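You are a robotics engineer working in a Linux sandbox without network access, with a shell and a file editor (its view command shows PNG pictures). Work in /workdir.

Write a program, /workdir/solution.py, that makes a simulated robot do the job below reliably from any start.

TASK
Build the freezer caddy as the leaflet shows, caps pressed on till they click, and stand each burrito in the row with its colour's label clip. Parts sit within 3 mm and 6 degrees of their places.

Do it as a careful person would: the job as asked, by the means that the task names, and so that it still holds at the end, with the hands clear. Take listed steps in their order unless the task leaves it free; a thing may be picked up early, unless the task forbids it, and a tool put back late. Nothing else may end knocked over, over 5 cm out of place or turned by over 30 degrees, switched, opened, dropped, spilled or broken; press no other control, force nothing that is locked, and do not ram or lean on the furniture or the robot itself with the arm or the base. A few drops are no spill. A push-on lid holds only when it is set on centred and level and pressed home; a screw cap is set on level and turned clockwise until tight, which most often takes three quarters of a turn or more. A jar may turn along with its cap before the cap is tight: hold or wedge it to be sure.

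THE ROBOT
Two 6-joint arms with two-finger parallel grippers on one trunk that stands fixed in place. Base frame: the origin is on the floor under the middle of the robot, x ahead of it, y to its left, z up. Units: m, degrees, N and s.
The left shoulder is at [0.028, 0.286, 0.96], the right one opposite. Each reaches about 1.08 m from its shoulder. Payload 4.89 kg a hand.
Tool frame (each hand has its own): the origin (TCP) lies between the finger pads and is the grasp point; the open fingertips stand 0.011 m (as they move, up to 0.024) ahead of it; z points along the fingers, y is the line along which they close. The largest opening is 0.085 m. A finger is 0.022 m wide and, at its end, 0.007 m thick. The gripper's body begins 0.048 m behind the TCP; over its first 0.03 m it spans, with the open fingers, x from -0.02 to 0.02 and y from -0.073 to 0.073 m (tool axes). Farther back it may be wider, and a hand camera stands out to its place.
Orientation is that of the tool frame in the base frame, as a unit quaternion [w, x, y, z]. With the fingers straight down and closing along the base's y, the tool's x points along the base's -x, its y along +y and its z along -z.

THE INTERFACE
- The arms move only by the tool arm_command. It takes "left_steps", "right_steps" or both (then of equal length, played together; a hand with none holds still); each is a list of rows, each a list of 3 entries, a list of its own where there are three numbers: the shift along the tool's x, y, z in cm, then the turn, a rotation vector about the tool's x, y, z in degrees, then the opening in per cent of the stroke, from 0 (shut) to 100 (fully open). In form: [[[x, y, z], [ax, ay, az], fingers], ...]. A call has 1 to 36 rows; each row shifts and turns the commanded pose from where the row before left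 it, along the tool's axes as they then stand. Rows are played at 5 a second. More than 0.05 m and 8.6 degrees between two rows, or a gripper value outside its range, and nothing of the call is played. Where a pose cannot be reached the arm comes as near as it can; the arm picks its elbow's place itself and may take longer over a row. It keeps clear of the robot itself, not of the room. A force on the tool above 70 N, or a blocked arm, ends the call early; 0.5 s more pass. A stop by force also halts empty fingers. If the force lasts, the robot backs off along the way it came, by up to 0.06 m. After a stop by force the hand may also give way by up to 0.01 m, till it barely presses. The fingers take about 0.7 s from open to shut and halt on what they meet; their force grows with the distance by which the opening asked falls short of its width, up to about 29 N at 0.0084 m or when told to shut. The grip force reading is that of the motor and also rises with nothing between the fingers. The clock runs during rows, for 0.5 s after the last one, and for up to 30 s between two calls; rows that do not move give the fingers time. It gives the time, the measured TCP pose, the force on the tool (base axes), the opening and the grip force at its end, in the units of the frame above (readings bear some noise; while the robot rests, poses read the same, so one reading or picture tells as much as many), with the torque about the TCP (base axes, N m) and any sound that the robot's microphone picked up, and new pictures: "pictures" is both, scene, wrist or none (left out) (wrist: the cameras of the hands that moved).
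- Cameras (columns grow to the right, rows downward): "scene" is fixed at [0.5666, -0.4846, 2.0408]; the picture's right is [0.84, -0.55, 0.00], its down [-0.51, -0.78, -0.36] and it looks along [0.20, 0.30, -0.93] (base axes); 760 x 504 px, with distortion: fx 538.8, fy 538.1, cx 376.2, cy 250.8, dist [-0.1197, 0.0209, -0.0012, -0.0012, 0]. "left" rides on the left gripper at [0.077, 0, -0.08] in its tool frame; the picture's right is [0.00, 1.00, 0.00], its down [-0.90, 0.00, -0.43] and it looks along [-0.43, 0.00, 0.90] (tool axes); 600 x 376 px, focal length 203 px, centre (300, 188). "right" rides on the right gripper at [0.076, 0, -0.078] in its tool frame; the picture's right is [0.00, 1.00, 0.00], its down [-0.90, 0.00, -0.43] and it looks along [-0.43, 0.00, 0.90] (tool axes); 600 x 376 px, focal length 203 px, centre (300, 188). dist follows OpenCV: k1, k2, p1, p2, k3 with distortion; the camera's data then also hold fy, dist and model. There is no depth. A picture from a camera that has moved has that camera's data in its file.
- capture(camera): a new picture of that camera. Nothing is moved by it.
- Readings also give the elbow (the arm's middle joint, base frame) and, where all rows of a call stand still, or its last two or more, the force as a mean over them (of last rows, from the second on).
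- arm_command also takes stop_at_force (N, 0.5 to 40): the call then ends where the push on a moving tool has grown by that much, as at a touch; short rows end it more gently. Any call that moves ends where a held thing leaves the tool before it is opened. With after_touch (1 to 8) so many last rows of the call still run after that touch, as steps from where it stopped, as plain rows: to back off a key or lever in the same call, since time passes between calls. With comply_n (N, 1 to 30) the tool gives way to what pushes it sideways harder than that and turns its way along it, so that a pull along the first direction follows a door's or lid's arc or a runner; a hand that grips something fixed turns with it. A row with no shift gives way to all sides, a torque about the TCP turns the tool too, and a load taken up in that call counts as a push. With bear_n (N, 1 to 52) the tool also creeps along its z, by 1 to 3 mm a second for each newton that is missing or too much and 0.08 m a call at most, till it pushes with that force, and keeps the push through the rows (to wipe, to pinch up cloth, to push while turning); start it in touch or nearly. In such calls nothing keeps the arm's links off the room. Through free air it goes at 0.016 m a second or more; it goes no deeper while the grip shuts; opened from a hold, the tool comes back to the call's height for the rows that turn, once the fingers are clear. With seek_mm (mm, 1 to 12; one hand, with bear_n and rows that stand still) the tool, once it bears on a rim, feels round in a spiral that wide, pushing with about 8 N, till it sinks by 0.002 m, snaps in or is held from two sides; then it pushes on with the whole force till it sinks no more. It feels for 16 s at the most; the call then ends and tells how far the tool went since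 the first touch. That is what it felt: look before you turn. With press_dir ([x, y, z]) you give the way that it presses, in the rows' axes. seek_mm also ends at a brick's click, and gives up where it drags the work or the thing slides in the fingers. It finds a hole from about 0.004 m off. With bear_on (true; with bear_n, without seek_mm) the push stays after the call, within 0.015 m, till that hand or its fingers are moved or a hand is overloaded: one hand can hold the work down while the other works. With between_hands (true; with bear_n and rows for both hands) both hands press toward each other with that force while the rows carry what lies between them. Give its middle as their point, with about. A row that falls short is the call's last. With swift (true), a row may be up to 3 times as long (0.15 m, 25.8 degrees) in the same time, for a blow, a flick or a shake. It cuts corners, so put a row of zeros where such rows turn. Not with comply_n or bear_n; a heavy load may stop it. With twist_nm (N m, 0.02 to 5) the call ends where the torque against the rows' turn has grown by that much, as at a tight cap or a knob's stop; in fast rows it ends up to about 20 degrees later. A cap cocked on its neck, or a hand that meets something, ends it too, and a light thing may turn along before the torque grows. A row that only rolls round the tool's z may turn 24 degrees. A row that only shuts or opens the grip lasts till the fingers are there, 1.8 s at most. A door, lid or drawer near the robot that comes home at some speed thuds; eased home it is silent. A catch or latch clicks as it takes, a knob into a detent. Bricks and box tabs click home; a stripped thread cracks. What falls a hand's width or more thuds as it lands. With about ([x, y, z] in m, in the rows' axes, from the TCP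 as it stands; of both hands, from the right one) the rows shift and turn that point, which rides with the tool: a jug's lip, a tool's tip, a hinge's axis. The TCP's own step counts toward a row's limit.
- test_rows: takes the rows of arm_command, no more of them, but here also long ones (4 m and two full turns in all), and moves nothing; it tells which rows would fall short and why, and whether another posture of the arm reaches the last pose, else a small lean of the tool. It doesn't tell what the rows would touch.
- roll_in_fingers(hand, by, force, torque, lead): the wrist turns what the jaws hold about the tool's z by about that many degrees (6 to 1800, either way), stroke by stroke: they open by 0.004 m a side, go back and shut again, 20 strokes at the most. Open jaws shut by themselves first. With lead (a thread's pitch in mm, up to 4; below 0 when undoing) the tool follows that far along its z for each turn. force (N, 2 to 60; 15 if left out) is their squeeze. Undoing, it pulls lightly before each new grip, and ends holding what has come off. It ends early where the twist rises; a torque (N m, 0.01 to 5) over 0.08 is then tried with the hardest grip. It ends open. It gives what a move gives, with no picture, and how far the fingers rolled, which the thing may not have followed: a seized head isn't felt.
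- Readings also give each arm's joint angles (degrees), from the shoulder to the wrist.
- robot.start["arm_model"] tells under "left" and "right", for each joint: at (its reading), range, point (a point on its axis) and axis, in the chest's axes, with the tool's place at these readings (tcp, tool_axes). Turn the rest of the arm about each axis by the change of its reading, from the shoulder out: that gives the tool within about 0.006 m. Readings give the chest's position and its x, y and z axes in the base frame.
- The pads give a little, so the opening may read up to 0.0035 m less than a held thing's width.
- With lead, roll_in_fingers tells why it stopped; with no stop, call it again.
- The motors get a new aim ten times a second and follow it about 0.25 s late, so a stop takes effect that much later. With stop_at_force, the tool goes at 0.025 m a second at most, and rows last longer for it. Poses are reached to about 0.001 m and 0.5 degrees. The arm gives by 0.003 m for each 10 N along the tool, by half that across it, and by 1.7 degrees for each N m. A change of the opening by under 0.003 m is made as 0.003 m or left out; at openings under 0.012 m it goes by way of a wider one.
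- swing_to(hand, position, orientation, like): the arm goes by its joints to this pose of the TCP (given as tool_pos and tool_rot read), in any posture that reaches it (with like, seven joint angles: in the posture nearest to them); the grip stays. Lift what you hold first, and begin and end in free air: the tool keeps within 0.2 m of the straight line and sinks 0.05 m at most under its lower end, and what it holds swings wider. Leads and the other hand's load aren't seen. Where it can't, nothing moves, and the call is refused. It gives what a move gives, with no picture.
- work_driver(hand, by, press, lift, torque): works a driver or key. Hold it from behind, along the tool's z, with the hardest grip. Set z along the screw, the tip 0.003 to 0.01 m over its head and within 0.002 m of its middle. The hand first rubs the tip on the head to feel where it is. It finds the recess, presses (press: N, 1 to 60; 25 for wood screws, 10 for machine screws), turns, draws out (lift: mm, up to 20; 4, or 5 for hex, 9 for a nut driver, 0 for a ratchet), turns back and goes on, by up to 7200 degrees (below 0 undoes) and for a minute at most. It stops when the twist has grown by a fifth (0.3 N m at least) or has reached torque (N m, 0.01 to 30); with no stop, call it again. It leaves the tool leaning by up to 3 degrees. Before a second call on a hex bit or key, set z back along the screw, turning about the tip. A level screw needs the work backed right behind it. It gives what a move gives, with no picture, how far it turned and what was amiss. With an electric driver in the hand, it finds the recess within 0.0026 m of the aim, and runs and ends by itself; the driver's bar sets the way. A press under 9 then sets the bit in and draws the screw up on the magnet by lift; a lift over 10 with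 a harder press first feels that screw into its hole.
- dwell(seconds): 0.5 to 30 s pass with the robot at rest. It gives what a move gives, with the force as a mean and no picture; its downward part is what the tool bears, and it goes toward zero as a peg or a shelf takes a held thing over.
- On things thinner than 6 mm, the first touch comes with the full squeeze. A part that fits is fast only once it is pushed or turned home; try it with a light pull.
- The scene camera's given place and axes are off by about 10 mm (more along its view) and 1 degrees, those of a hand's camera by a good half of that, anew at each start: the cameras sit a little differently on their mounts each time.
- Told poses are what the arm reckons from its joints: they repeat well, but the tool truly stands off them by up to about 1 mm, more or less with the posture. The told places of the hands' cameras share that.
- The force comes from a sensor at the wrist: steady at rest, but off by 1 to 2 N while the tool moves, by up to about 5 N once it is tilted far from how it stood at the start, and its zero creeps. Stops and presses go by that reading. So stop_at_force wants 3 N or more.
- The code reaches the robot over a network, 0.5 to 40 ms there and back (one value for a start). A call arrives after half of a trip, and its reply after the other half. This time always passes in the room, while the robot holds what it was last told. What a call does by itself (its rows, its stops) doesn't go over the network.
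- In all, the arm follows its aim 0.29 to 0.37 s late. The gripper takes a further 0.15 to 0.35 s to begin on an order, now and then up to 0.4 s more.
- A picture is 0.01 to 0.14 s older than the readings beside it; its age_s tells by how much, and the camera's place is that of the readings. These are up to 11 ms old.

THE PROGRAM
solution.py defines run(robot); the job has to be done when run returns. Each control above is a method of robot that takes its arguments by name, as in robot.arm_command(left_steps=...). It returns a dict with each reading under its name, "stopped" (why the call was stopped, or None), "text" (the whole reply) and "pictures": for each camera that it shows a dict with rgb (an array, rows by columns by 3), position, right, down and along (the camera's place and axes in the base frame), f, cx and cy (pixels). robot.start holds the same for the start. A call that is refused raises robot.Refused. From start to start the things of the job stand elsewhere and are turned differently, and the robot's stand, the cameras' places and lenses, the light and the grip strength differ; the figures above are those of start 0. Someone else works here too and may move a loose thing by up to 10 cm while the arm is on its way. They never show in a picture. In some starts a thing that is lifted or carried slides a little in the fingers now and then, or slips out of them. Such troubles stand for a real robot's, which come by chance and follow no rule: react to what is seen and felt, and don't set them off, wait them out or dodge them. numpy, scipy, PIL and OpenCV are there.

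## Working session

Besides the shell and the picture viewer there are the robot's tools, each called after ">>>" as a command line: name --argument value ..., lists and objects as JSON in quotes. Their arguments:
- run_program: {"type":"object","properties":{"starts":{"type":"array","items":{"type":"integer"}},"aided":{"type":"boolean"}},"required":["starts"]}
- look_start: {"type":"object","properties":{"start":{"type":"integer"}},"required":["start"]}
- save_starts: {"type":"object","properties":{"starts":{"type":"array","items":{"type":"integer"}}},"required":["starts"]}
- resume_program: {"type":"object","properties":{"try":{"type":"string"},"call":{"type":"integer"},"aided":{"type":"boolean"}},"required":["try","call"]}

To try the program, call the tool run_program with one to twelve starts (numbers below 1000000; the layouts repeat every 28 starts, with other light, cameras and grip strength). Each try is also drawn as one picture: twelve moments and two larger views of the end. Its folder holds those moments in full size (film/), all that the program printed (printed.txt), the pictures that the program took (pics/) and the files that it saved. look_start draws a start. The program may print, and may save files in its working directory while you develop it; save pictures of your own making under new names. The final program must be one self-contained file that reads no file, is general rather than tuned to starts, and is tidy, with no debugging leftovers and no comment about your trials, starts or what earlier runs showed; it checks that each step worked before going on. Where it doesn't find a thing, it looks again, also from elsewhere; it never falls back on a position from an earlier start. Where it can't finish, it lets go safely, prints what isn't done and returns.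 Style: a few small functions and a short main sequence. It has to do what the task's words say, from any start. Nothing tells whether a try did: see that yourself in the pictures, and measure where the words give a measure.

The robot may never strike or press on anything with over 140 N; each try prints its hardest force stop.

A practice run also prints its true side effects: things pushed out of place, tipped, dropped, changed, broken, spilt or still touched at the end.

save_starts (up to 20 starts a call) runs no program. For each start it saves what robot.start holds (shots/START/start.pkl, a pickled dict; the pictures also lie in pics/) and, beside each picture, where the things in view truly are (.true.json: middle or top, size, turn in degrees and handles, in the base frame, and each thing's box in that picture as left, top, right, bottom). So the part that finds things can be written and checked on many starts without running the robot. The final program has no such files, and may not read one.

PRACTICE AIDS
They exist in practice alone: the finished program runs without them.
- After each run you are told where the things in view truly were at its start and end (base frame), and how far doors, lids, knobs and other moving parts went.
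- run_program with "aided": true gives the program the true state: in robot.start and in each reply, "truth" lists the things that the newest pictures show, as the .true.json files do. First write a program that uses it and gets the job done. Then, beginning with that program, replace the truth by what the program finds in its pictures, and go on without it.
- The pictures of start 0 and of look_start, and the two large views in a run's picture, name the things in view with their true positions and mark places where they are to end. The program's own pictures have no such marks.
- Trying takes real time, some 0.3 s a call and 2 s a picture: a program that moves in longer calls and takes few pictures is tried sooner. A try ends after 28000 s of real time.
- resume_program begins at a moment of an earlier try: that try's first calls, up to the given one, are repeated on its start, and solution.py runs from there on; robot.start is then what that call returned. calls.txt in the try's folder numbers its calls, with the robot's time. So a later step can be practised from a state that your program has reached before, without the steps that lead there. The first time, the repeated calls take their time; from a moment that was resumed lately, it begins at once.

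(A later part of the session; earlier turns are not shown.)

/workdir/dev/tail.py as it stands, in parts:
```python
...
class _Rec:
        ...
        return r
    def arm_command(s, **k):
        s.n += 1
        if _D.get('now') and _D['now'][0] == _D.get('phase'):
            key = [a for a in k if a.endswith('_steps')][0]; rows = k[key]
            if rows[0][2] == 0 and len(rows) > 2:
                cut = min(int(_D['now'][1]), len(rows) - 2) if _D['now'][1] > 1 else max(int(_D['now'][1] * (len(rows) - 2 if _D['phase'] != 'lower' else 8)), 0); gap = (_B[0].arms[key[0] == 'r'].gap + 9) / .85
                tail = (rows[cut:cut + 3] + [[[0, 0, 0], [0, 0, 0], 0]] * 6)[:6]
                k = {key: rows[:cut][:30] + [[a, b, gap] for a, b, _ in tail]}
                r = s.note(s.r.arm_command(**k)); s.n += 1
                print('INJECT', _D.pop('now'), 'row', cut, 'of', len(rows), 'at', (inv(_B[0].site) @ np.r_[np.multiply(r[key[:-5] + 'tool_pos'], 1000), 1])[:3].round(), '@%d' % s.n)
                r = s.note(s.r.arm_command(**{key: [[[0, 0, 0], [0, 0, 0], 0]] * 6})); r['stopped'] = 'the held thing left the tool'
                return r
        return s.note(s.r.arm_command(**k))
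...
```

```bash
cd /workdir && cat src/g_*.py src/h_*.py | head -c 29000
```

```text
# ---------------------------------------------------------------- finding things

FIRST_LOOKS = [(100, 0, 0, 0, 25, 430), (200, 0, 0, 30, 15, 450), (0, -80, 0, 15, 10, 450)]
AROUND_BASE = [(0, 0, 30, 0, 10, 270), (0, 0, 30, 80, 15, 280), (0, 0, 30, -60, 20, 280), (0, 0, 30, 45, 55, 280)]
OVER_COUNTER = [(200, -60, 0, 0, 5, 380), (420, 20, 0, 0, 15, 400), (260, 110, 0, 0, 25, 360)]
CLOSE_UP = [(0, 0, 0, 0, 15, 210), (0, 0, 0, 80, 35, 210), (0, 0, 0, -50, 35, 210)]
MATCH, TRACE = 0.35, 0.2  # the shares of its outline that a thing must show to be located, and to be there at all


def refit(views, thing, others, reaches=(6, 4, 3, 2)):
    """Fit a thing that lies about or is held; returns how well it matches."""
    spin = max(160 / thing.shape.radius, 3.5)
    lying = [4, 4, 3, spin, spin, spin] if thing.askew else [5, 5, 0, 0, 0, spin]
    play = [4, 0.5, 4, 1, 4, 0.5] if thing.holder else lying
    others = others + [Thing(RACK_LOAD, STILL, thing)] * thing.is_a(RACK)
    return fit(product(views, [thing]), others, {thing: play}, reaches)[thing]


def calibrate(base, arm, views):
    """Fit the bare base together with the place of the arm's camera."""
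    loose = {base: [10, 10, 2, 0, 0, 4], arm.mount: [6, 6, 10, 1, 1, 1]}
    fit(product(views, [base]), [], loose, (14, 14, 12, 8, 5, 3))
    sights = [(view, thing) for view in views for thing in (base, view.robot_parts[-1])]
    return fit(sights, [], loose, (5, 3, 2, 1.5, 1.5))[base]


def find_base(bench):
    """Find the base and the leaflet, and calibrate the cameras on the way. Returns the pictures."""
    views = {arm: [] for arm in bench.arms}
    for stop in FIRST_LOOKS:
        for arm in bench.arms:
            views[arm] += bench.tour(arm, [stop])
        seen = sum(views.values(), [])
        base = Thing(BASE, next(guesses(seen, BASE, [], bench.site)))
        if refit(seen, base, [], (12, 8, 5)) > 0.1:
            break
    bench.base, bench.site = base, base.pose
    leaflet = Thing(LEAFLET, bench.site @ shift(0, 171) @ turn(x=-30))
    bench.things += [base, leaflet, Thing(LEAFLET_FOOT, turn(x=30), leaflet)]
    for arm in reversed(bench.arms):
        views[arm] += bench.tour(arm, AROUND_BASE)
        match = calibrate(base, arm, views[arm])
        print("cal", arm.name, round(match, 2), offset(arm.told_mount, arm.mount.local).round(1), offset(bench.site, bench.base.pose).round(1))  #DBG
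        if match < MATCH:
            raise Trouble("the caddy's base was not found")
    return [view for arm in bench.arms for view in views[arm][:-1]]


def right_way_up(views, part):
    """The pose of a part, turned so that its marks are where the pictures show them, and in doubt upright."""
    shape = part.shape

    def marked(view, pose):
        eye = (inv(pose) @ view.camera)[:3, 3]
        pale, *beside = sample(view.channel(shape.colour), view.project(pose, shape.marks)).T
        contrast = np.clip(np.min(beside, axis=0) - pale, -0.1, 0.5).mean() - 0.04
        return contrast * max(eye @ shape.face / norm(eye) - 0.3, 0) * (200 / norm(eye)) ** 2

    def support(pose):
        return pose[2, 2] / 10 + sum(marked(view, pose @ twin) for view, twin in product(views, HALF_TURN))

    return max(part.pose, part.pose @ turn(y=180), key=support)


def levelled(thing):
    """The nearest pose in which a thing would rest on the counter."""
    choices = [(thing.pose @ twin @ inv(rest), rest) for twin, rest in product(thing.shape.twins, thing.shape.rests)]
    floor, rest = max(choices, key=lambda choice: choice[0][2, 2])
    return shift(*thing.pose[:2, 3], COUNTER) @ turn(z=np.degrees(np.arctan2(floor[1, 0], floor[0, 0]))) @ rest


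def candidates(bench, views, shape, earlier):
    """Poses worth trying for a shape: by its colour, level where it seemed askew, and in or on the racks."""
    poses = [*guesses(views, shape, bench.things, bench.site), *(levelled(thing) for thing in earlier if thing.askew)]
    if shape is RACK:
        return [poses[0] @ shift(y=y) for y in range(-24, 41, 8)]
    if shape in PANELS:
        return poses + bench.free_slots()
    return poses + [shift(z=8) @ pose for pose in poses if clearance([Thing(shape, pose)], bench.loose(RACK)) < 6]


def possible(bench, thing):
    """Whether a thing would neither hang in the air nor reach into another."""
    solid = [other for other in bench.things if not thing.is_a(RACK) and not other.is_a(RACK)]
    buried = any(other.shape.distance((inv(other.pose) @ thing.pose)[None, :3, 3]) < 0 for other in solid)
    return bool(thing.holder) or not buried and clearance([thing], solid) > -6 and clearance([thing], bench.things) < 12


def search(bench, views, shape, anyhow, doubted):
    """Look for one more thing of this shape. After trouble it may lie anyhow, or have fallen into its place."""
    earlier = [thing for thing in doubted if thing.is_a(shape)]
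    poses = candidates(bench, views, shape, earlier) + [thing.pose for thing in earlier]
    things = [Thing(shape, pose) for pose in poses]
    matches = {thing: refit(views, thing, bench.things) - thing.askew / 10 for thing in things}
    if anyhow and shape is not RACK:
        for thing in (Thing(shape, pose) for pose in tumbles(views, shape, bench.things, bench.site)):
            matches[thing] = refit(views, thing, bench.things, (12, 8, 6, 4, 3, 2)) - 0.1
        for part in (Thing(shape, goal, bench.base) for kind, goal in bench.missing() if kind is shape):
            matches[part] = fit(product(views, [part]), bench.things, {part: [1, 1, 0.5, 1, 1, 1]})[part]
    best = max(matches, key=lambda thing: matches[thing] * possible(bench, thing))
    if matches[best] > (TRACE if shape is RACK else MATCH) and possible(bench, best):
        if shape is not RACK and len(shape.marks) and (anyhow or best.pose[2, 2] < 0.5) and not best.holder:
            best.local = right_way_up(views, best)
        bench.things.append(best)
    print("  found" if best in bench.things else "  NOT found", "again" * anyhow, shape.name, np.sort(list(matches.values()))[::-1][:4], "askew" * int(best.askew), describe(bench, best))  #DBG


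def update(bench, views, anyhow=False, doubted=()):
    """Check what is known against the pictures and search them for what is missing; returns what is newly found."""
    movable = [thing for thing in bench.held_by(None) if any(map(thing.is_a, SEARCH_ORDER))]
    doubted = [*doubted, *(thing for thing in movable if refit(views, thing, bench.things) < MATCH + 0.1)]
    for thing in doubted: print("  doubted", thing.shape.name, describe(bench, thing))  #DBG
    bench.things = bench.without(*doubted)
    known = len(bench.things)
    for shape in dict.fromkeys(SEARCH_ORDER):
        for _ in range(SEARCH_ORDER.count(shape) - sum(thing.is_a(shape) for thing in bench.things)):
            search(bench, views, shape, anyhow, doubted)
    return bench.things[known:]


def reconsider(bench, views, thing, match, starts, play):
    """Fit a thing afresh from each start. It is moved, and that is told, only if it then matches clearly better."""
    sights = list(product(views, [thing] + bench.built() * (thing is bench.base)))
    results = [(match + 0.08, thing.local)]
    for thing.local in starts:
        results.append((fit(sights, bench.things, {thing: play}, (12, 8, 5, 3, 2, 1.5))[thing], thing.local))
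    best, thing.local = max(results, key=lambda result: result[0])
    return best > match + 0.08


def relocate(bench, views):
    """Find the caddy again, in case it has been moved."""
    base = bench.base
    match = fit(product(views, [base, *bench.built()]), bench.things, {base: [1.5, 1.5, 0.7, 0, 0, 0.7]})[base]
    guess = next(guesses(views, BASE, bench.without(base, *bench.held_by(base)), bench.site))
    reconsider(bench, views, base, match, [base.local, guess], [6, 6, 0, 0, 0, 3])
    print("  caddy", round(match, 2), offset(base.local, guess).round(1), offset(bench.site, base.pose).round(1))  #DBG


def look_round(bench, stops, side=0, centre=(0, 0, 0)):
    """Pictures from both hands, taken from a little to the side if asked."""
    stops = [(x, y, z, heading + side, tilt, distance) for x, y, z, heading, tilt, distance in stops]
    return [view for arm in bench.arms for view in bench.tour(arm, stops, centre)]


def survey(bench):
    """Find all things at the outset. A rack with no panel in its last place has a plate there."""
    update(bench, find_base(bench) + look_round(bench, OVER_COUNTER))
    for rack in bench.loose(RACK):
        last = rack.pose @ shift(0, SLOTS[-1], 38)
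        if not any(within(last, thing.pose, 30, 180) for thing in bench.things if thing.shape in PANELS):
            rack.shape = RACK_WITH_PLATE


# ---------------------------------------------------------------- handling

def check_reach(arm, *poses):
    if not all(arm.reaches(pose, slack=5) for pose in poses):
        raise Misplanned(f"the {arm.name} arm would not reach")


def follow_part(bench, hold, part):
    """Look at the part with the hand that is about to grasp it; returns the hold for where it is now."""
    before, local = part.pose, part.local
    match = refit([bench.look(arm) for arm in (hold.arm, part.holder) if arm], part, bench.things, (8, 5, 3, 2))
    print("   before grasp", round(match, 2), offset(before, part.pose).round(1))  #DBG
    if match < MATCH:
        part.local = local
    if match < TRACE:
        raise Trouble(f"the {part.shape.name} is not where it was")
    return carried(hold, part.pose @ inv(before))


def approach(bench, hold, part):
    """Bring the open fingers round a part, anew if it is not where it seemed to be; returns the hold."""
    seen = follow_part(bench, hold, part)
    for _ in range(3):
        hold = seen
        check_reach(hold.arm, hold.away, hold.tool, hold.above)
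        hold.arm.move([hold.away, hold.tool], step=4, stop_at_force=6)
        seen = follow_part(bench, hold, part)
        if within(hold.tool, seen.tool, 5 + part.shape.rounding / 4, 10):
            return hold
    raise Trouble(f"the {part.shape.name} keeps moving")


def close_in(bench, hold, part):
    """Go to a part and shut the fingers on it; returns the hold as it was made."""
    arm, grasp = hold.arm, hold.grasp
    arm.grip(min(arm.opening, grasp.opening))
    bench.travel(arm, hold.away)
    arm.grip(grasp.opening)
    try:
        hold = approach(bench, hold, part)
        arm.settle(hold.tool)
        arm.grip(0)
        print("   gripped", round(arm.gap, 1), offset(hold.tool, arm.pose).round(1), arm.force)  #DBG
        if not -3.5 < arm.gap - grasp.width < 7:
            raise Trouble(f"the {part.shape.name} was not grasped")
    except Trouble:
        arm.grip(grasp.opening)
        arm.follow([arm.pose @ shift(z=offset(arm.pose, hold.away)[2])], step=15)
        raise
    part.local, part.holder, arm.grasp, arm.sag = inv(grasp.pose), arm, grasp, part.shape.sag
    return hold


def take(bench, hold, part):
    """Grasp a part and lift it clear, unless it is in hand already."""
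    if not part.holder:
        bench.stand_by(bench.other(hold.arm))
        hold.arm.move([close_in(bench, hold, part).above], step=10)


def post_lookout(bench, hold):
    """Bring the free hand's camera to where it sees the held part over its place, from another side if it can."""
    arm, lookout = hold.arm, bench.other(hold.arm)
    sweep = [link for tool in (hold.tool, hold.away) for link in arm.body(arm.posture(tool), hold.grasp.opening)]
    target = (2 * hold.pose + bench.base.pose)[:3, 3] / 3 + [0, 0, 20]
    heading = np.degrees(np.arctan2(*-(inv(bench.site) @ hold.tool)[1::-1, 0]))
    stops = product((260, 320, 400), (55, 45), (45, 30, 60, 15, 80))
    for distance, tilt, side in sorted(stops, key=lambda stop: abs(90 - lookout.side * stop[2] - heading) < 25):
        pose = lookout.looking(target, bench.site @ pointing(90 - lookout.side * side, tilt), distance)
        if lookout.reaches(pose) and bench.margin(lookout, pose, sweep) > 25:
            print("   lookout", distance, tilt, side)  #DBG
            return bench.travel(lookout, pose)


def inspect(bench, arm, part, tight, starts, loose):
    """Refit the caddy and a part to both hands' pictures; returns how well the part matches.

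    Small errors are allowed for first, then a caddy that was pushed, then a part that is far off."""
    views, base = (bench.look(arm), bench.look(bench.other(arm))), bench.base
    sights = list(product(views, {base, part, *bench.built()}))
    frames = {base: [1.5, 1.5, 0.7, 0, 0, 0.7], part: tight, views[1]: [1.2, 1.2, 1.2, 0.2, 0.2, 0.2]}
    before = [frame.local for frame in frames]  #DBG
    match = fit(sights, bench.things, frames)
    pushed = reconsider(bench, views, base, match[base], [base.local], [6, 6, 0, 0, 0, 3])
    if reconsider(bench, views, part, match[part], starts, loose) or pushed:
        print("   (reconsidered)", pushed, round(match[base], 2), round(match[part], 2))  #DBG
        match = fit(sights, bench.things, frames)
    print("   inspect @%d" % views[0].n, round(match[bench.base], 2), round(match[part], 2), *[offset(b, f.local).round(1) for b, f in zip(before, frames)][:2], truth_error(bench, part))  #DBG
    if match[base] < MATCH * 0.7:
        raise Trouble("the caddy is not where it was")
    return match[part]


def find_in_hand(bench, arm, part):
    """See how the held part sits in the fingers, where it may have slid or swung; returns how well it matches."""
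    swing, twist = 6 if part.shape.radius > 40 else 0.4, 4 if part.shape.rounding > 10 else 0.3
    starts = [inv(arm.pose) @ shift(z=-slide) @ arm.pose @ turn(y=swing * angle) @ part.local
              for slide, angle in product((0, 8, 16, 24), (0, 1.7, -1.7))]
    return inspect(bench, arm, part, [2, 0.3, 1, 0.2, 0.4, 0.2], starts, [5, twist / 2, 5, twist, swing, twist])


def rock(arm, part):
    """Press a panel down lightly while swaying it a little each way, for it to find its grooves."""
    ways = (0, 1.3, 0), (1.3, 0, 0), (0, 0, 0.9), (0, 0.9, 0.9), (0, 0.9, -0.9)
    sways = [shift(side * x, side * y) @ turn(z=side * angle) for (x, y, angle), side in product(ways, (1, -1))]
    arm.follow([part.pose @ sway @ inv(part.local) for sway in [*sways, STILL] for _ in range(3)],
               bear_n=5, press_dir=list(-arm.pose[2, :3]))


def lower(arm, part, tool, goal):
    """Push the held part straight down; tells whether it went home."""
    if part.shape is CAP:
        arm.follow([shift(z=-18) @ tool, tool], step=3, stop_at_force=20)
        return "snap" in arm.heard
    arm.follow([shift(z=-4) @ tool, tool], step=2, stop_at_force=4.5)
    return not arm.stopped or (part.pose - goal)[2, 3] < (8 if part.shape.radius > 40 else 4.5)


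def let_go(hold, part, local, holder=None):
    """Open the fingers and draw them back."""
    arm = hold.arm
    arm.grip(hold.grasp.opening)
    part.local, part.holder = local, holder
    arm.move([arm.pose @ inv(hold.tool) @ hold.away], step=10)


def check_seat(bench, arm, part):
    """See that a part has stayed in its place after the fingers left it, and where it stands within its play."""
    seat, (along, across) = part.local, np.maximum(part.shape.play, 1)
    match = inspect(bench, arm, part, [along, across, 0.7, 0.7, 0.7, 1],
                    [shift(z=lift) @ seat for lift in (0, 8, 16)], [along, across, 4, across, across, 1])
    x, y, z = (part.local - seat)[:3, 3]
    if part.shape is not CAP and (match < TRACE or z > 3 + 2 * across):
        part.attach(None)
        raise Trouble(f"the {part.shape.name} did not stay in its place")
    part.local = shift(*np.sign(part.shape.play) * [x, y]) @ seat


def centre(bench, arm, part, goal):
    """While a part stands off the middle of its play, take it by its top and set it down in the middle."""
    lookout = bench.other(arm)
    obstacles = bench.without(part) + lookout.body(lookout.posture(lookout.pose), lookout.gap)
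    for tolerance in (1.5, 2.3, 2.3):
        way = bench.base.pose[:3, :2] @ (goal - part.local)[:2, 3]
        print("   off centre", (part.local - goal)[:2, 3].round(1), truth_off(bench, part, goal))  #DBG
        takes = ((grip, stances(part.shape, part.pose, arm, grip, 3)) for grip in part.shape.by_top)
        hold = norm(way) > tolerance and min(feasible(takes, obstacles), key=lambda hold: hold.cost, default=None)
        if not hold:
            return
        print("CENTRE", describe_hold(hold), round(bench.margin(arm, hold.away)), round(clearance(arm.body(arm.posture(hold.tool), 52), obstacles[-6:])))  #DBG
        arm.grip(hold.grasp.opening)
        bench.travel(arm, hold.away)
        try:
            arm.move([hold.tool], step=4, stop_at_force=6)
            arm.settle(hold.tool)
            arm.grip(0)
            print("   gripped", round(arm.gap, 1), offset(hold.tool, arm.pose).round(1), arm.force)  #DBG
            arm.follow([shift(*step) @ arm.pose for step in ([0, 0, 3], way + [0, 0, 3], way)], step=1.5, rest=3)
            print("   moved", offset(shift(*way) @ hold.tool, arm.pose).round(1), arm.force)  #DBG
        finally:
            let_go(hold, part, goal, bench.base)
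        check_seat(bench, arm, part)


def insert(bench, hold, part, goal):
    """Lower the held part into the caddy, trying a little to each side while it meets a rim."""
    arm, base = hold.arm, bench.base
    release, hover = inv(base.pose) @ hold.pose, shift(z=(hold.above - hold.tool)[2, 3])
    bench.travel(arm, arm.drawn_in(shift(z=arm.sag) @ hold.above))
    post_lookout(bench, hold)
    for x, y in part.shape.offsets:
        match = find_in_hand(bench, arm, part)
        tool = base.pose @ release @ shift(x, y) @ inv(part.local)
        if match < (MATCH if x or y else 0) or not within(inv(arm.grasp.pose), part.local, 45, 25):
            raise Trouble(f"the {part.shape.name} sits badly in the fingers")
        check_reach(arm, hover @ tool, tool)
        arm.settle(hover @ tool)
        home = lower(arm, part, tool, base.pose @ goal)
        if not home and part.shape in PANELS:
            print("   ROCK at", offset(tool, arm.pose).round(1))  #DBG
            rock(arm, part)
            home = lower(arm, part, tool, base.pose @ goal)
        print("   lowered" if home else "   JAMMED", (x, y), bool(arm.stopped), arm.heard, offset(tool, arm.pose).round(1), arm.force, round(arm.gap, 1))  #DBG
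        if home:
            break
        arm.move([hover @ tool], step=10)
    else:
        raise Trouble(f"the {part.shape.name} does not go home")
    let_go(hold, part, shift(z=(goal - release)[2, 3]) @ release, base)
    check_seat(bench, arm, part)
    centre(bench, arm, part, goal)


def free_spots(bench, part, claimed):
    """Other poses in which a part could rest, the handiest first. A panel stands only in a rack."""
    shape, obstacles = part.shape, bench.without(part)[1:] + claimed

    def cost(place):
        middle = placed(place, np.array([[0, 0, 20]]))
        space = min(thing.shape.distance(placed(inv(thing.pose), middle))[0] for thing in obstacles)
        return place[0, 3] + norm((place - part.pose)[:2, 3]) + 6 * max(shape.radius + 60 - space, 0)

    if shape in PANELS:
        others = [thing for thing in obstacles if not thing.is_a(RACK)]
        yield from (slot for slot in bench.free_slots(SLOTS[:-1])
                    if clearance([Thing(shape, shift(z=lift) @ slot) for lift in (0, 50)], others) > 5)
    places = sorted((bench.site @ shift(x, y) for x in range(-520, 521, 40) for y in range(-120, 121, 40)), key=cost)
    for place, rest, yaw in product(places[:24:2], shape.rests[shape in PANELS:], range(0, 360, 30)):
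        spot = place @ turn(z=yaw) @ rest
        if (clearance([Thing(shape, spot)], obstacles) > 15
                and not any(within(spot @ twin, part.pose, 30, 20) for twin in shape.twins)):
            yield spot


def check_spot(bench, arm, part):
    """See that a part is where it was left."""
    before = part.pose  #DBG
    match = refit([bench.look(arm)], part, bench.things, (14, 10, 6, 4, 2))
    print("   left at", round(match, 2), offset(before, part.pose).round(1), truth_error(bench, part))  #DBG
    if match < MATCH:
        raise Trouble(f"the {part.shape.name} did not stay where it was put")


def put_down(bench, hold, part):
    """Lower the held part till it rests and let it go. At a rack it is tried to each side until it enters its slot."""
    arm = hold.arm
    bench.travel(arm, arm.drawn_in(shift(z=arm.sag) @ hold.above))
    racks = [rack for rack in bench.loose(RACK) if clearance([Thing(part.shape, hold.pose)], [rack]) < 5]
    for rack in racks:
        before = rack.pose
        if refit([bench.look(arm)], rack, bench.things) < MATCH:
            rack.local = before
        print("   rack", offset(before, rack.pose).round(1))  #DBG
        hold = carried(hold, rack.pose @ inv(before))
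    for trial in (carried(hold, shift(*hold.pose[:3, 1] * aside)) for aside in (0, 2, -2, 4, -4)):
        arm.follow([trial.above, shift(z=-15) @ trial.tool], step=2, stop_at_force=4.5)
        if not racks or (arm.pose - trial.tool)[2, 3] < 17:
            let_go(trial, part, trial.pose)
            return check_spot(bench, arm, part)
        arm.move([trial.above], step=10)
    raise Trouble(f"the {part.shape.name} does not go into the rack")


def set_aside(bench, part, goal=None, limit=np.inf, claimed=()):
    """Move a part to a free spot, if asked to one from where it can be taken to a goal at a limited cost.

    Tells whether there is such a spot."""
    shape, obstacles = part.shape, bench.without(part)
    takes = pickups(part, bench.arms, obstacles, shape.skews)

    def onward(spot):
        return direct(shape, pickups(Thing(shape, spot), bench.arms, obstacles), goal, obstacles, shape.drops)

    def plans():
        for spot in free_spots(bench, part, list(claimed)):
            then = [] if goal is None else onward(spot)
            now = then is not None and total_cost(then) < limit and direct(shape, takes, spot, obstacles)
            if now:
                yield [*now, *then]

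    plan = any(feasible(takes, obstacles)) and min(islice(plans(), 6), key=total_cost, default=None)
    if plan:
        print("MOVE", shape.name, describe(bench, part), "to", describe(bench, Thing(shape, plan[1].pose)), *map(describe_hold, plan))  #DBG
        take(bench, plan[0], part)
        put_down(bench, plan[1], part)
    return bool(plan)


def hand_over(bench, part, goal):
    """Pass a part to the other hand, into a grasp that suits its goal, or else one that suits passing it back.

    Tells whether there is a way."""
    obstacles = bench.without(part)
    places = [placed(bench.site, np.array(place)) for place in product((-200, 0, 200), (-50,), (120, 170, 220))]
    takes = list(feasible(pickups(part, bench.arms, obstacles, part.shape.skews), obstacles))
    way = partial(relay, part.shape, arms=bench.arms, places=places, obstacles=obstacles)
    flips = (way(takes, bench.site @ shift(0, -80, 200) @ turn(y=angle)) for angle in (180, 90, 60, 0))
    plan = takes and (way(takes, goal) or next((flip for flip in flips if flip and way(flip[2:], goal)), None))
    if plan:
        print("PASS", part.shape.name, describe(bench, part), *map(describe_hold, plan), (inv(bench.site) @ plan[1].pose)[:3, 3])  #DBG
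        first, give, receive = plan
        take(bench, first, part)
        bench.stand_by(receive.arm)
        bench.travel(give.arm, give.tool)
        close_in(bench, receive, part)
        give.arm.grip(give.grasp.opening)
        give.arm.move([give.away], step=10)
        bench.stand_by(give.arm)
    return bool(plan)


def drag(bench, part, plan):
    """Slide a part along with the fingertips pressed on it, if there is a plan for that; tells whether there is."""
    if plan:
        arm, tool, motions, _ = plan
        print("DRAG", part.shape.name, describe(bench, part), "to", describe(bench, Thing(part.shape, motions[-1] @ part.pose)).split("TRUE")[0], len(motions), "of", len(plan.poses), arm.name, arm.posture(tool).round())  #DBG
        bench.stand_by(bench.other(arm))
        arm.grip(0)
        arm.pressed.append(tool)
        bench.travel(arm, shift(z=40) @ tool)
        arm.follow([shift(z=-10) @ tool], step=2, stop_at_force=3.5)
        print("   touched", offset(tool, arm.pose).round(1), arm.force)  #DBG
        arm.follow([motion @ arm.pose for motion in motions], step=7, bear_n=4, press_dir=list(-tool[2, :3]))
        print("   dragged", offset(motions[-1] @ tool, arm.pose).round(1), arm.force)  #DBG
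        arm.move([shift(z=40) @ motions[-1] @ tool], step=10)
        part.local = motions[-1] @ part.pose
        check_spot(bench, arm, part)
    return bool(plan)


def make_room(bench, part):
    """Move a loose part that keeps this one from being grasped or dragged; if none does, drag it.

    Tells whether there is a way."""
    others = [thing for thing in bench.loose_parts() if thing is not part]
    fixed = bench.without(part, *others)
    claims = [claim(hold.arm, [hold.tool, hold.away], hold.grasp.opening, part.shape, [shift(z=20) @ part.pose])
              for hold in feasible(pickups(part, bench.arms, fixed, part.shape.skews), fixed)]
    plan = not claims and haul(part, bench.site, bench.arms, fixed)
    if plan:
        claims = [claim(plan.arm, [motion @ plan.tool for motion in [STILL, *plan.motions]], 0, part.shape, plan.poses)]
    options = {tuple(thing for thing in others if clearance(space, [thing]) < 5): space for space in claims[::-1]}
    if plan and () in options:
        return drag(bench, part, plan)
    return bool(options) and (any(set_aside(bench, thing, claimed=options[blocking])
                                  for blocking in sorted(options, key=len)[:6] for thing in blocking)
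                              or drag(bench, part, haul(part, bench.site, bench.arms, bench.without(part))))


def rearrange(bench, parts, goal):
    """Make it easier to bring one of these parts to goal: by another grasp, by more room round it or by a drag.

    Failing that, the fingers are allowed a tighter fit."""
    ways = (hand_over, set_aside) if parts[0].shape in PANELS else (set_aside, hand_over)
    lying = [part for part in parts if not part.holder]
    if not (any(way(bench, part, goal) for way in ways for part in parts)
            or any(make_room(bench, part) for part in lying)):
        if not lying or lying[0].brush >= 4:
            raise Trouble(f"the {parts[0].shape.name} is out of reach")
        print("BRUSH", lying[0].brush + 2)  #DBG
        for part in lying:
            part.brush += 2


def easiest(bench, parts, goal):
    """The one of these like parts that is best taken straight to goal, and the holds for that, if there are any."""
    shape = parts[0].shape
    for skews in ((0,), shape.skews):
        plans = {part: direct(shape, pickups(part, bench.arms, bench.without(part), skews), goal,
                              bench.without(part), shape.drops) for part in parts}
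        part = min(filter(plans.get, parts), key=lambda part: total_cost(plans[part]), default=None)
        if part:
            return part, plans[part]
    return None, None


def advance(bench, shape, goal):
    """Put a part of this shape into its place, or else where that can be done next."""
    for part in bench.loads():
        if part.shape is not shape and not set_aside(bench, part):
            raise Trouble(f"there is no room to put down the {part.shape.name}")
    target, loose = bench.base.pose @ goal, bench.loose(shape)
    parts = bench.loads() or [part for part in loose if part.askew] or loose
    if not parts:
        raise Trouble(f"no {shape.name} is in sight")
    part, holds = easiest(bench, parts, target)
    if not holds:
        rearrange(bench, parts, target)
    elif total_cost(holds) < FAIR or not set_aside(bench, part, target, FAIR):
        print(shape.name, describe(bench, part), *map(describe_hold, holds))  #DBG
        take(bench, holds[0], part)
        insert(bench, holds[1], part, goal)


def recover(bench, side):
    """After trouble: feel what the hands still hold, lift them clear and look over everything again.

    A part other than a panel is then put down, to be grasped afresh."""
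    for arm in bench.arms:
        for part in bench.held_by(arm):
            arm.sag = part.shape.sag * 2
            if not arm.still_holds():
                bench.things.remove(part)
        if bench.held_by(arm) or bench.margin(arm, arm.pose) < 8:
            arm.follow([shift(z=60) @ arm.pose], step=5, stop_at_force=8)
    views = look_round(bench, AROUND_BASE + OVER_COUNTER, side)
    relocate(bench, views)
    found = update(bench, views, anyhow=True)
    for thing in found:
        views += look_round(bench, CLOSE_UP, side, (inv(bench.site) @ thing.pose)[:3, 3])
    update(bench, views, anyhow=True, doubted=found)
    for part in bench.loads():
        if part.shape not in PANELS:
            set_aside(bench, part)


def install(bench, shape, goal):
  
```

```bash
cd /workdir && cat > dev/t130.py <<'E'
import cv2, numpy as np, glob
names=[388,393,395,421,437,439,466,468,483,486,514,531,533,562,580,583,609,624,626,653,668,670,713,715]
tiles=[]
for n in names:
    p=glob.glob(f'runs/050_start246/pics/{n}_*.png')[0]
    im=cv2.imread(p); hsv=cv2.cvtColor(im,cv2.COLOR_BGR2HSV)
    m=(((hsv[...,0]<4)|(hsv[...,0]>172))&(hsv[...,1]>130)&(hsv[...,2]>60)).astype(np.uint8)
    k,l,s,c=cv2.connectedComponentsWithStats(m)
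    cx,cy=c[1+np.argmax(s[1:,4])] if k>1 else (300,188)
    t=cv2.resize(cv2.getRectSubPix(im,(180,180),(cx,cy)),(300,300),interpolation=cv2.INTER_CUBIC)
    cv2.putText(t,str(n),(4,14),0,0.5,(0,255,255),1); tiles.append(t)
cv2.imwrite('v/clip246.png',np.vstack([np.hstack(tiles[i:i+6]) for i in range(0,24,6)]))
E
python dev/t130.py; sed -n 345,480p runs/050_start246/calls.txt | tr '\n' ';' | sed 's/arm_command/a/g; s/capture/C/g'; echo; tail -45 src/h_handle.py; cat dev/tail.py
```

```text
345 992.3 s C;346 997.6 s a;347 997.7 s C;348 999.7 s a;349 1001.1 s a;350 1003.2 s a;351 1011.2 s a;352 1015.7 s a;353 1023.7 s a;354 1027.6 s a;355 1027.6 s C;356 1031.8 s a;357 1031.8 s C;358 1038.4 s a;359 1038.4 s C;360 1046.4 s a;361 1049.2 s a;362 1049.2 s C;363 1054.4 s a;364 1054.4 s C;365 1059.2 s a;366 1059.2 s C;367 1062.3 s a;368 1062.4 s C;369 1067.5 s a;370 1075.5 s a;371 1080.2 s a;372 1080.3 s C;373 1084.6 s a;374 1084.7 s C;375 1091.2 s a;376 1091.3 s C;377 1099.3 s a;378 1101.2 s a;379 1101.2 s C;380 1108.6 s a;381 1108.6 s C;382 1111.4 s a;383 1111.4 s C;384 1114.8 s a;385 1114.8 s C;386 1138.8 s a;387 1138.8 s C;388 1144.2 s a;389 1144.2 s C;390 1145.4 s a;391 1146.9 s a;392 1148.4 s a;393 1150.5 s a;394 1158.5 s a;395 1162.8 s a;396 1170.8 s a;397 1174.4 s a;398 1174.5 s C;399 1178.8 s a;400 1178.9 s C;401 1185.4 s a;402 1185.5 s C;403 1193.4 s a;404 1194.5 s a;405 1194.6 s C;406 1198.9 s a;407 1199.0 s C;408 1203.9 s a;409 1204.0 s C;410 1206.7 s a;411 1206.8 s C;412 1211.1 s a;413 1219.1 s a;414 1223.8 s a;415 1223.8 s C;416 1228.2 s a;417 1228.3 s C;418 1234.8 s a;419 1234.9 s C;420 1241.8 s a;421 1241.9 s C;422 1246.0 s a;423 1246.1 s C;424 1248.8 s a;425 1248.9 s C;426 1251.4 s a;427 1251.5 s C;428 1276.8 s a;429 1276.9 s C;430 1282.2 s a;431 1282.2 s C;432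 1290.2 s a;433 1292.3 s a;434 1292.4 s C;435 1293.5 s a;436 1295.0 s a;437 1296.4 s a;438 1298.5 s a;439 1306.5 s a;440 1311.0 s a;441 1319.0 s a;442 1323.7 s a;443 1323.7 s C;444 1327.9 s a;445 1327.9 s C;446 1334.3 s a;447 1334.3 s C;448 1342.3 s a;449 1343.4 s a;450 1343.4 s C;451 1349.0 s a;452 1349.0 s C;453 1353.5 s a;454 1353.5 s C;455 1357.7 s a;456 1357.7 s C;457 1364.9 s a;458 1372.9 s a;459 1377.8 s a;460 1377.8 s C;461 1382.0 s a;462 1382.0 s C;463 1388.4 s a;464 1388.5 s C;465 1396.5 s a;466 1398.0 s a;467 1398.0 s C;468 1406.0 s a;469 1407.1 s a;470 1407.2 s C;471 1409.7 s a;472 1409.8 s C;473 1412.7 s a;474 1412.7 s C;475 1433.3 s a;476 1436.7 s a;477 1436.7 s C;478 1442.1 s a;479 1442.1 s C;480 1443.3 s a;

def install(bench, shape, goal):
    """Work at one step until its part is in place."""
    trouble, sides = None, [0, 35, -30, 15, 50, -15, 0]
    for _ in range(40):
        try:
            if trouble:
                recover(bench, sides.pop(0))
            if not bench.filled(goal):
                advance(bench, shape, goal)
            if bench.filled(goal):
                return
            trouble = None
        except Trouble as error:
            print("TROUBLE", error, "@%d" % _R.n)  #DBG
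            trouble = None if isinstance(error, Misplanned) else error
            if not sides:
                break
    raise trouble or Trouble(f"the {shape.name} is out of reach")


def withdraw(bench):
    """Put down whatever is still in hand and move the arms clear."""
    for part in bench.loads():
        with suppress(Trouble):
            set_aside(bench, part)
    for arm in bench.arms:
        with suppress(Trouble):
            for part in bench.held_by(arm):
                arm.follow([shift(z=-300) @ arm.pose], step=4, stop_at_force=5)
                arm.grip(arm.grasp.opening)
                part.attach(None)
                arm.follow([arm.pose @ shift(z=-60)], step=10)
            bench.stand_by(arm)


def run(robot):
    bench = Bench(robot)
    try:
        survey(bench)
        for shape, goal in STEPS:
            install(bench, shape, goal)
    except Trouble as trouble:
        print(f"Stopped, as {trouble}. Not in place: {', '.join(shape.name for shape, _ in bench.missing())}.")
    withdraw(bench)


# ---- development helpers
import pickle as _pickle, time as _time, traceback as _tb, io as _io
np.set_printoptions(suppress=True, linewidth=200, precision=2)
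import builtins as _b
def print(*a):
    with open('log.txt', 'a') as f: _b.print(*a, file=f)
    if str(a[0]).startswith(('Stopped', 'END', 'Traceback')): _b.print(*a)
class _Rec:
    def __init__(s, robot): s.r, s.n, s.start, s.Refused, s.truth, s.t = robot, 0, robot.start, robot.Refused, {}, 0; s.note(robot.start)
    longest = last = 0
    def note(s, r):
        s.longest, s.last = max(s.longest, _time.process_time() - s.last), _time.process_time()
        s.t = r.get('time_s', s.t)
        for p in (r.get('pictures') or {}).values(): p['n'] = s.n
        if r.get('truth') is not None: s.truth = r['truth']
        if r.get('heard') and r['heard'] != 'snap': print('   HEARD', r['heard'], 'call', s.n)
        if r.get('stopped') and 'as much as was asked' not in r['stopped']: print('   STOPPED', r['stopped'], 'call', s.n)
        odd = [l for l in r.get('text', '').split('\n') if l and 'joints allow' not in l and not l.startswith(('left_', 'right_', 'chest', 'time', 'heard', 'stopped', 'picture'))]
        if odd and 'time_s' in r and s.n: print('   TEXT', odd, s.n)
        return r
    def arm_command(s, **k):
        s.n += 1
        if _D.get('now') and _D['now'][0] == _D.get('phase'):
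            key = [a for a in k if a.endswith('_steps')][0]; rows = k[key]
            if rows[0][2] == 0 and len(rows) > 2:
                cut = min(int(_D['now'][1]), len(rows) - 2) if _D['now'][1] > 1 else max(int(_D['now'][1] * (len(rows) - 2 if _D['phase'] != 'lower' else 8)), 0); gap = (_B[0].arms[key[0] == 'r'].gap + 9) / .85
                tail = (rows[cut:cut + 3] + [[[0, 0, 0], [0, 0, 0], 0]] * 6)[:6]
                k = {key: rows[:cut][:30] + [[a, b, gap] for a, b, _ in tail]}
                r = s.note(s.r.arm_command(**k)); s.n += 1
                print('INJECT', _D.pop('now'), 'row', cut, 'of', len(rows), 'at', (inv(_B[0].site) @ np.r_[np.multiply(r[key[:-5] + 'tool_pos'], 1000), 1])[:3].round(), '@%d' % s.n)
                r = s.note(s.r.arm_command(**{key: [[[0, 0, 0], [0, 0, 0], 0]] * 6})); r['stopped'] = 'the held thing left the tool'
                return r
        return s.note(s.r.arm_command(**k))
    def capture(s, **k): s.n += 1; return s.note(s.r.capture(**k))
    def dwell(s, **k): s.n += 1; return s.note(s.r.dwell(**k))
def describe(bench, t):
    P = inv(bench.site) @ t.pose
    up = int(np.argmax(abs(P[2, :3]))); ax = 0 if up == 2 or 'burr' not in t.shape.name else 2
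    return '@%d t%d (%.0f %.0f %.0f up%s%s yaw %.0f) %s' % (_R.n, _R.t, *P[:3, 3], '+-'[int(P[2, up] < 0)], 'xyz'[up], np.degrees(np.arctan2(P[1, ax], P[0, ax])), truth_error(bench, t))
def describe_hold(h):
    p = h.arm.posture(h.tool)
    return '[%s c%.0f t%.0f r%.0f e%.0f s%.0f o%.0f g(%.0f %.0f)]' % (h.arm.name[0].upper(), h.cost, np.degrees(np.arccos(min(1, -h.tool[2, 2]))), np.degrees(np.arcsin(h.tool[2, 1])), p[2], p[5], h.grasp.opening, h.grasp.pose[0, 3], h.grasp.pose[2, 3])
def truth_error(bench, t):
    c = [o for o in _R.truth if o['name'].split()[-1] == t.shape.name.split()[-1]]
    if not c: return ''
    o = min(c, key=lambda o: norm(np.multiply(o['centre'], 1000) - t.pose[:3, 3]))
    return 'TRUE%s tilt %s' % (((np.multiply(o['centre'], 1000) - t.pose[:3, 3]) @ bench.site[:3, :3]).round(1), o.get('tilt'))
def truth_off(bench, t, goal):
    b = [o for o in _R.truth if o['name'] == 'caddy base']; c = [o for o in _R.truth if t.shape.name.split()[-1] in o['name']]
    if not b or not c: return ''
    inv_ = [((np.subtract(o['centre'], b[0]['centre']) * 1000) @ bench.base.pose[:3, :3])[:2] for o in c]
    return 'TRUE%s' % (min((p - goal[:2, 3] for p in inv_), key=norm).round(1))
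class _P(_pickle.Pickler):
    def persistent_id(s, o):
        if isinstance(o, type) and o.__name__ in ('Thing', 'Frame', 'View', 'Arm', 'Bench', 'Grasp', 'Hold'): return ('global', o.__name__)
        if isinstance(o, Shape):
            n = [k for k, v in globals().items() if v is o]
            return ('global', n[0]) if n else ('fingers', [g for g in range(-2, 90) if fingers(g) is o][0])
        if isinstance(o, _Rec): return ('none',)
        if isinstance(o, np.ndarray) and o.size > 20000: return ('none',)
_vi = View.__init__
def _vinit(self, arm, picture, *a):
    _vi(self, arm, picture, *a); self.n, self.arm = picture['n'], arm
    if _B[0] is not None:
        with open('state.pkl', 'ab') as f: _B[0].truth = _R.truth; _P(f).dump((self.n, self, _B[0]))
View.__init__ = _vinit
_B = [None]; _bi = Bench.__init__
def _binit(self, robot): _bi(self, robot); _B[0] = self
Bench.__init__ = _binit
_D = {}
def _phased(f, name):
    def g(*a, **k):
        old = _D.get('phase'); _D['phase'] = name if name != 'carry' or a[0].held_by(a[1]) else None
        try: return f(*a, **k)
        finally: _D['phase'] = old
    return g
Bench.travel, take, lower = _phased(Bench.travel, 'carry'), _phased(take, 'lift'), _phased(lower, 'lower')
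_install = install
_insert, _let_go = insert, let_go
def insert(bench, hold, part, goal):
    _D['goal'] = None
    if _CFG.get('off') and any(part.shape.play):
        rng = np.random.default_rng([_R.seed, _R.n]); d = rng.choice([-1, 1]) * _CFG['off'] if 'clip' in part.shape.name else 0
        e = np.array([d, 0]) if d else rng.uniform(-1.5, 1.5, 2); print('   OFFSET', e.round(1))
        hold = carried(hold, shift(*bench.base.pose[:3, :2] @ e)); _D['goal'] = goal
    _insert(bench, hold, part, goal)
def let_go(hold, part, local, holder=None):
    _let_go(hold, part, _D['goal'] if holder and _D.get('goal') is not None else local, holder)
def install(bench, shape, goal):
    i = [g is goal for _, g in STEPS].index(True)
    if i > _CFG.get('last', 99): return
    rng = np.random.default_rng([_R.seed, i, _CFG.get('seed', 0)]); _D.pop('now', None)
    if i in _CFG.get('drops', {}): _D['now'] = _CFG['drops'][i]
    elif _CFG.get('early'): _D['now'] = ('carry', int(rng.integers(2, 10))) if rng.random() < _CFG['p'] else None
    elif rng.random() < _CFG.get('p', 0): _D['now'] = (str(rng.choice(['carry', 'lower', 'lift'], p=[.8, .1, .1])), round(rng.random(), 2))
    try: _install(bench, shape, goal)
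    except Trouble as t:
        print('FAILED', i, shape.name, t, '@%d' % _R.n); _D['fails'] = _D.get('fails', 0) + 1
        if not _CFG.get('p') or _D['fails'] > 1 or bench.loads(): raise
def _resume(robot):
    import base64
    class U(_pickle.Unpickler):
        def persistent_load(s, p): return None if p[0] == 'none' else fingers(p[1]) if p[0] == 'fingers' else globals()[p[1]]
    b = _B[0] = U(_io.BytesIO(base64.b64decode(_CFG['state']))).load()[2]; b.robot = robot
    for a in b.arms: a.robot = robot; a.pressed = []; a.read(robot.start)
    max(b.loose(RACK), key=lambda r: (inv(b.site) @ r.pose)[0, 3]).shape = RACK_WITH_PLATE
    try:
        if _CFG.get('recover'): recover(b, 0)
        for shape, goal in STEPS: install(b, shape, goal)
    except Trouble as t: print('Stopped', t)
    withdraw(b)
_run = _resume if 'state' in _CFG else run
def run(robot):
    global _R
    _R = _Rec(robot); _R.n = _CFG.get('n', 0); _R.seed = int(abs(robot.start['left_tool_pos'][0] * 1e4 + robot.start['right_tool_pos'][1] * 1e7)); t0 = _time.process_time()
    try: _run(_R)
    except Exception: print(_tb.format_exc())
    print('END calls', _R.n, 'time', _R.t, 'cpu', round(_time.process_time() - t0), 'MB', __import__('resource').getrusage(0).ru_maxrss // 1000, 'longest', round(_R.longest))
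```

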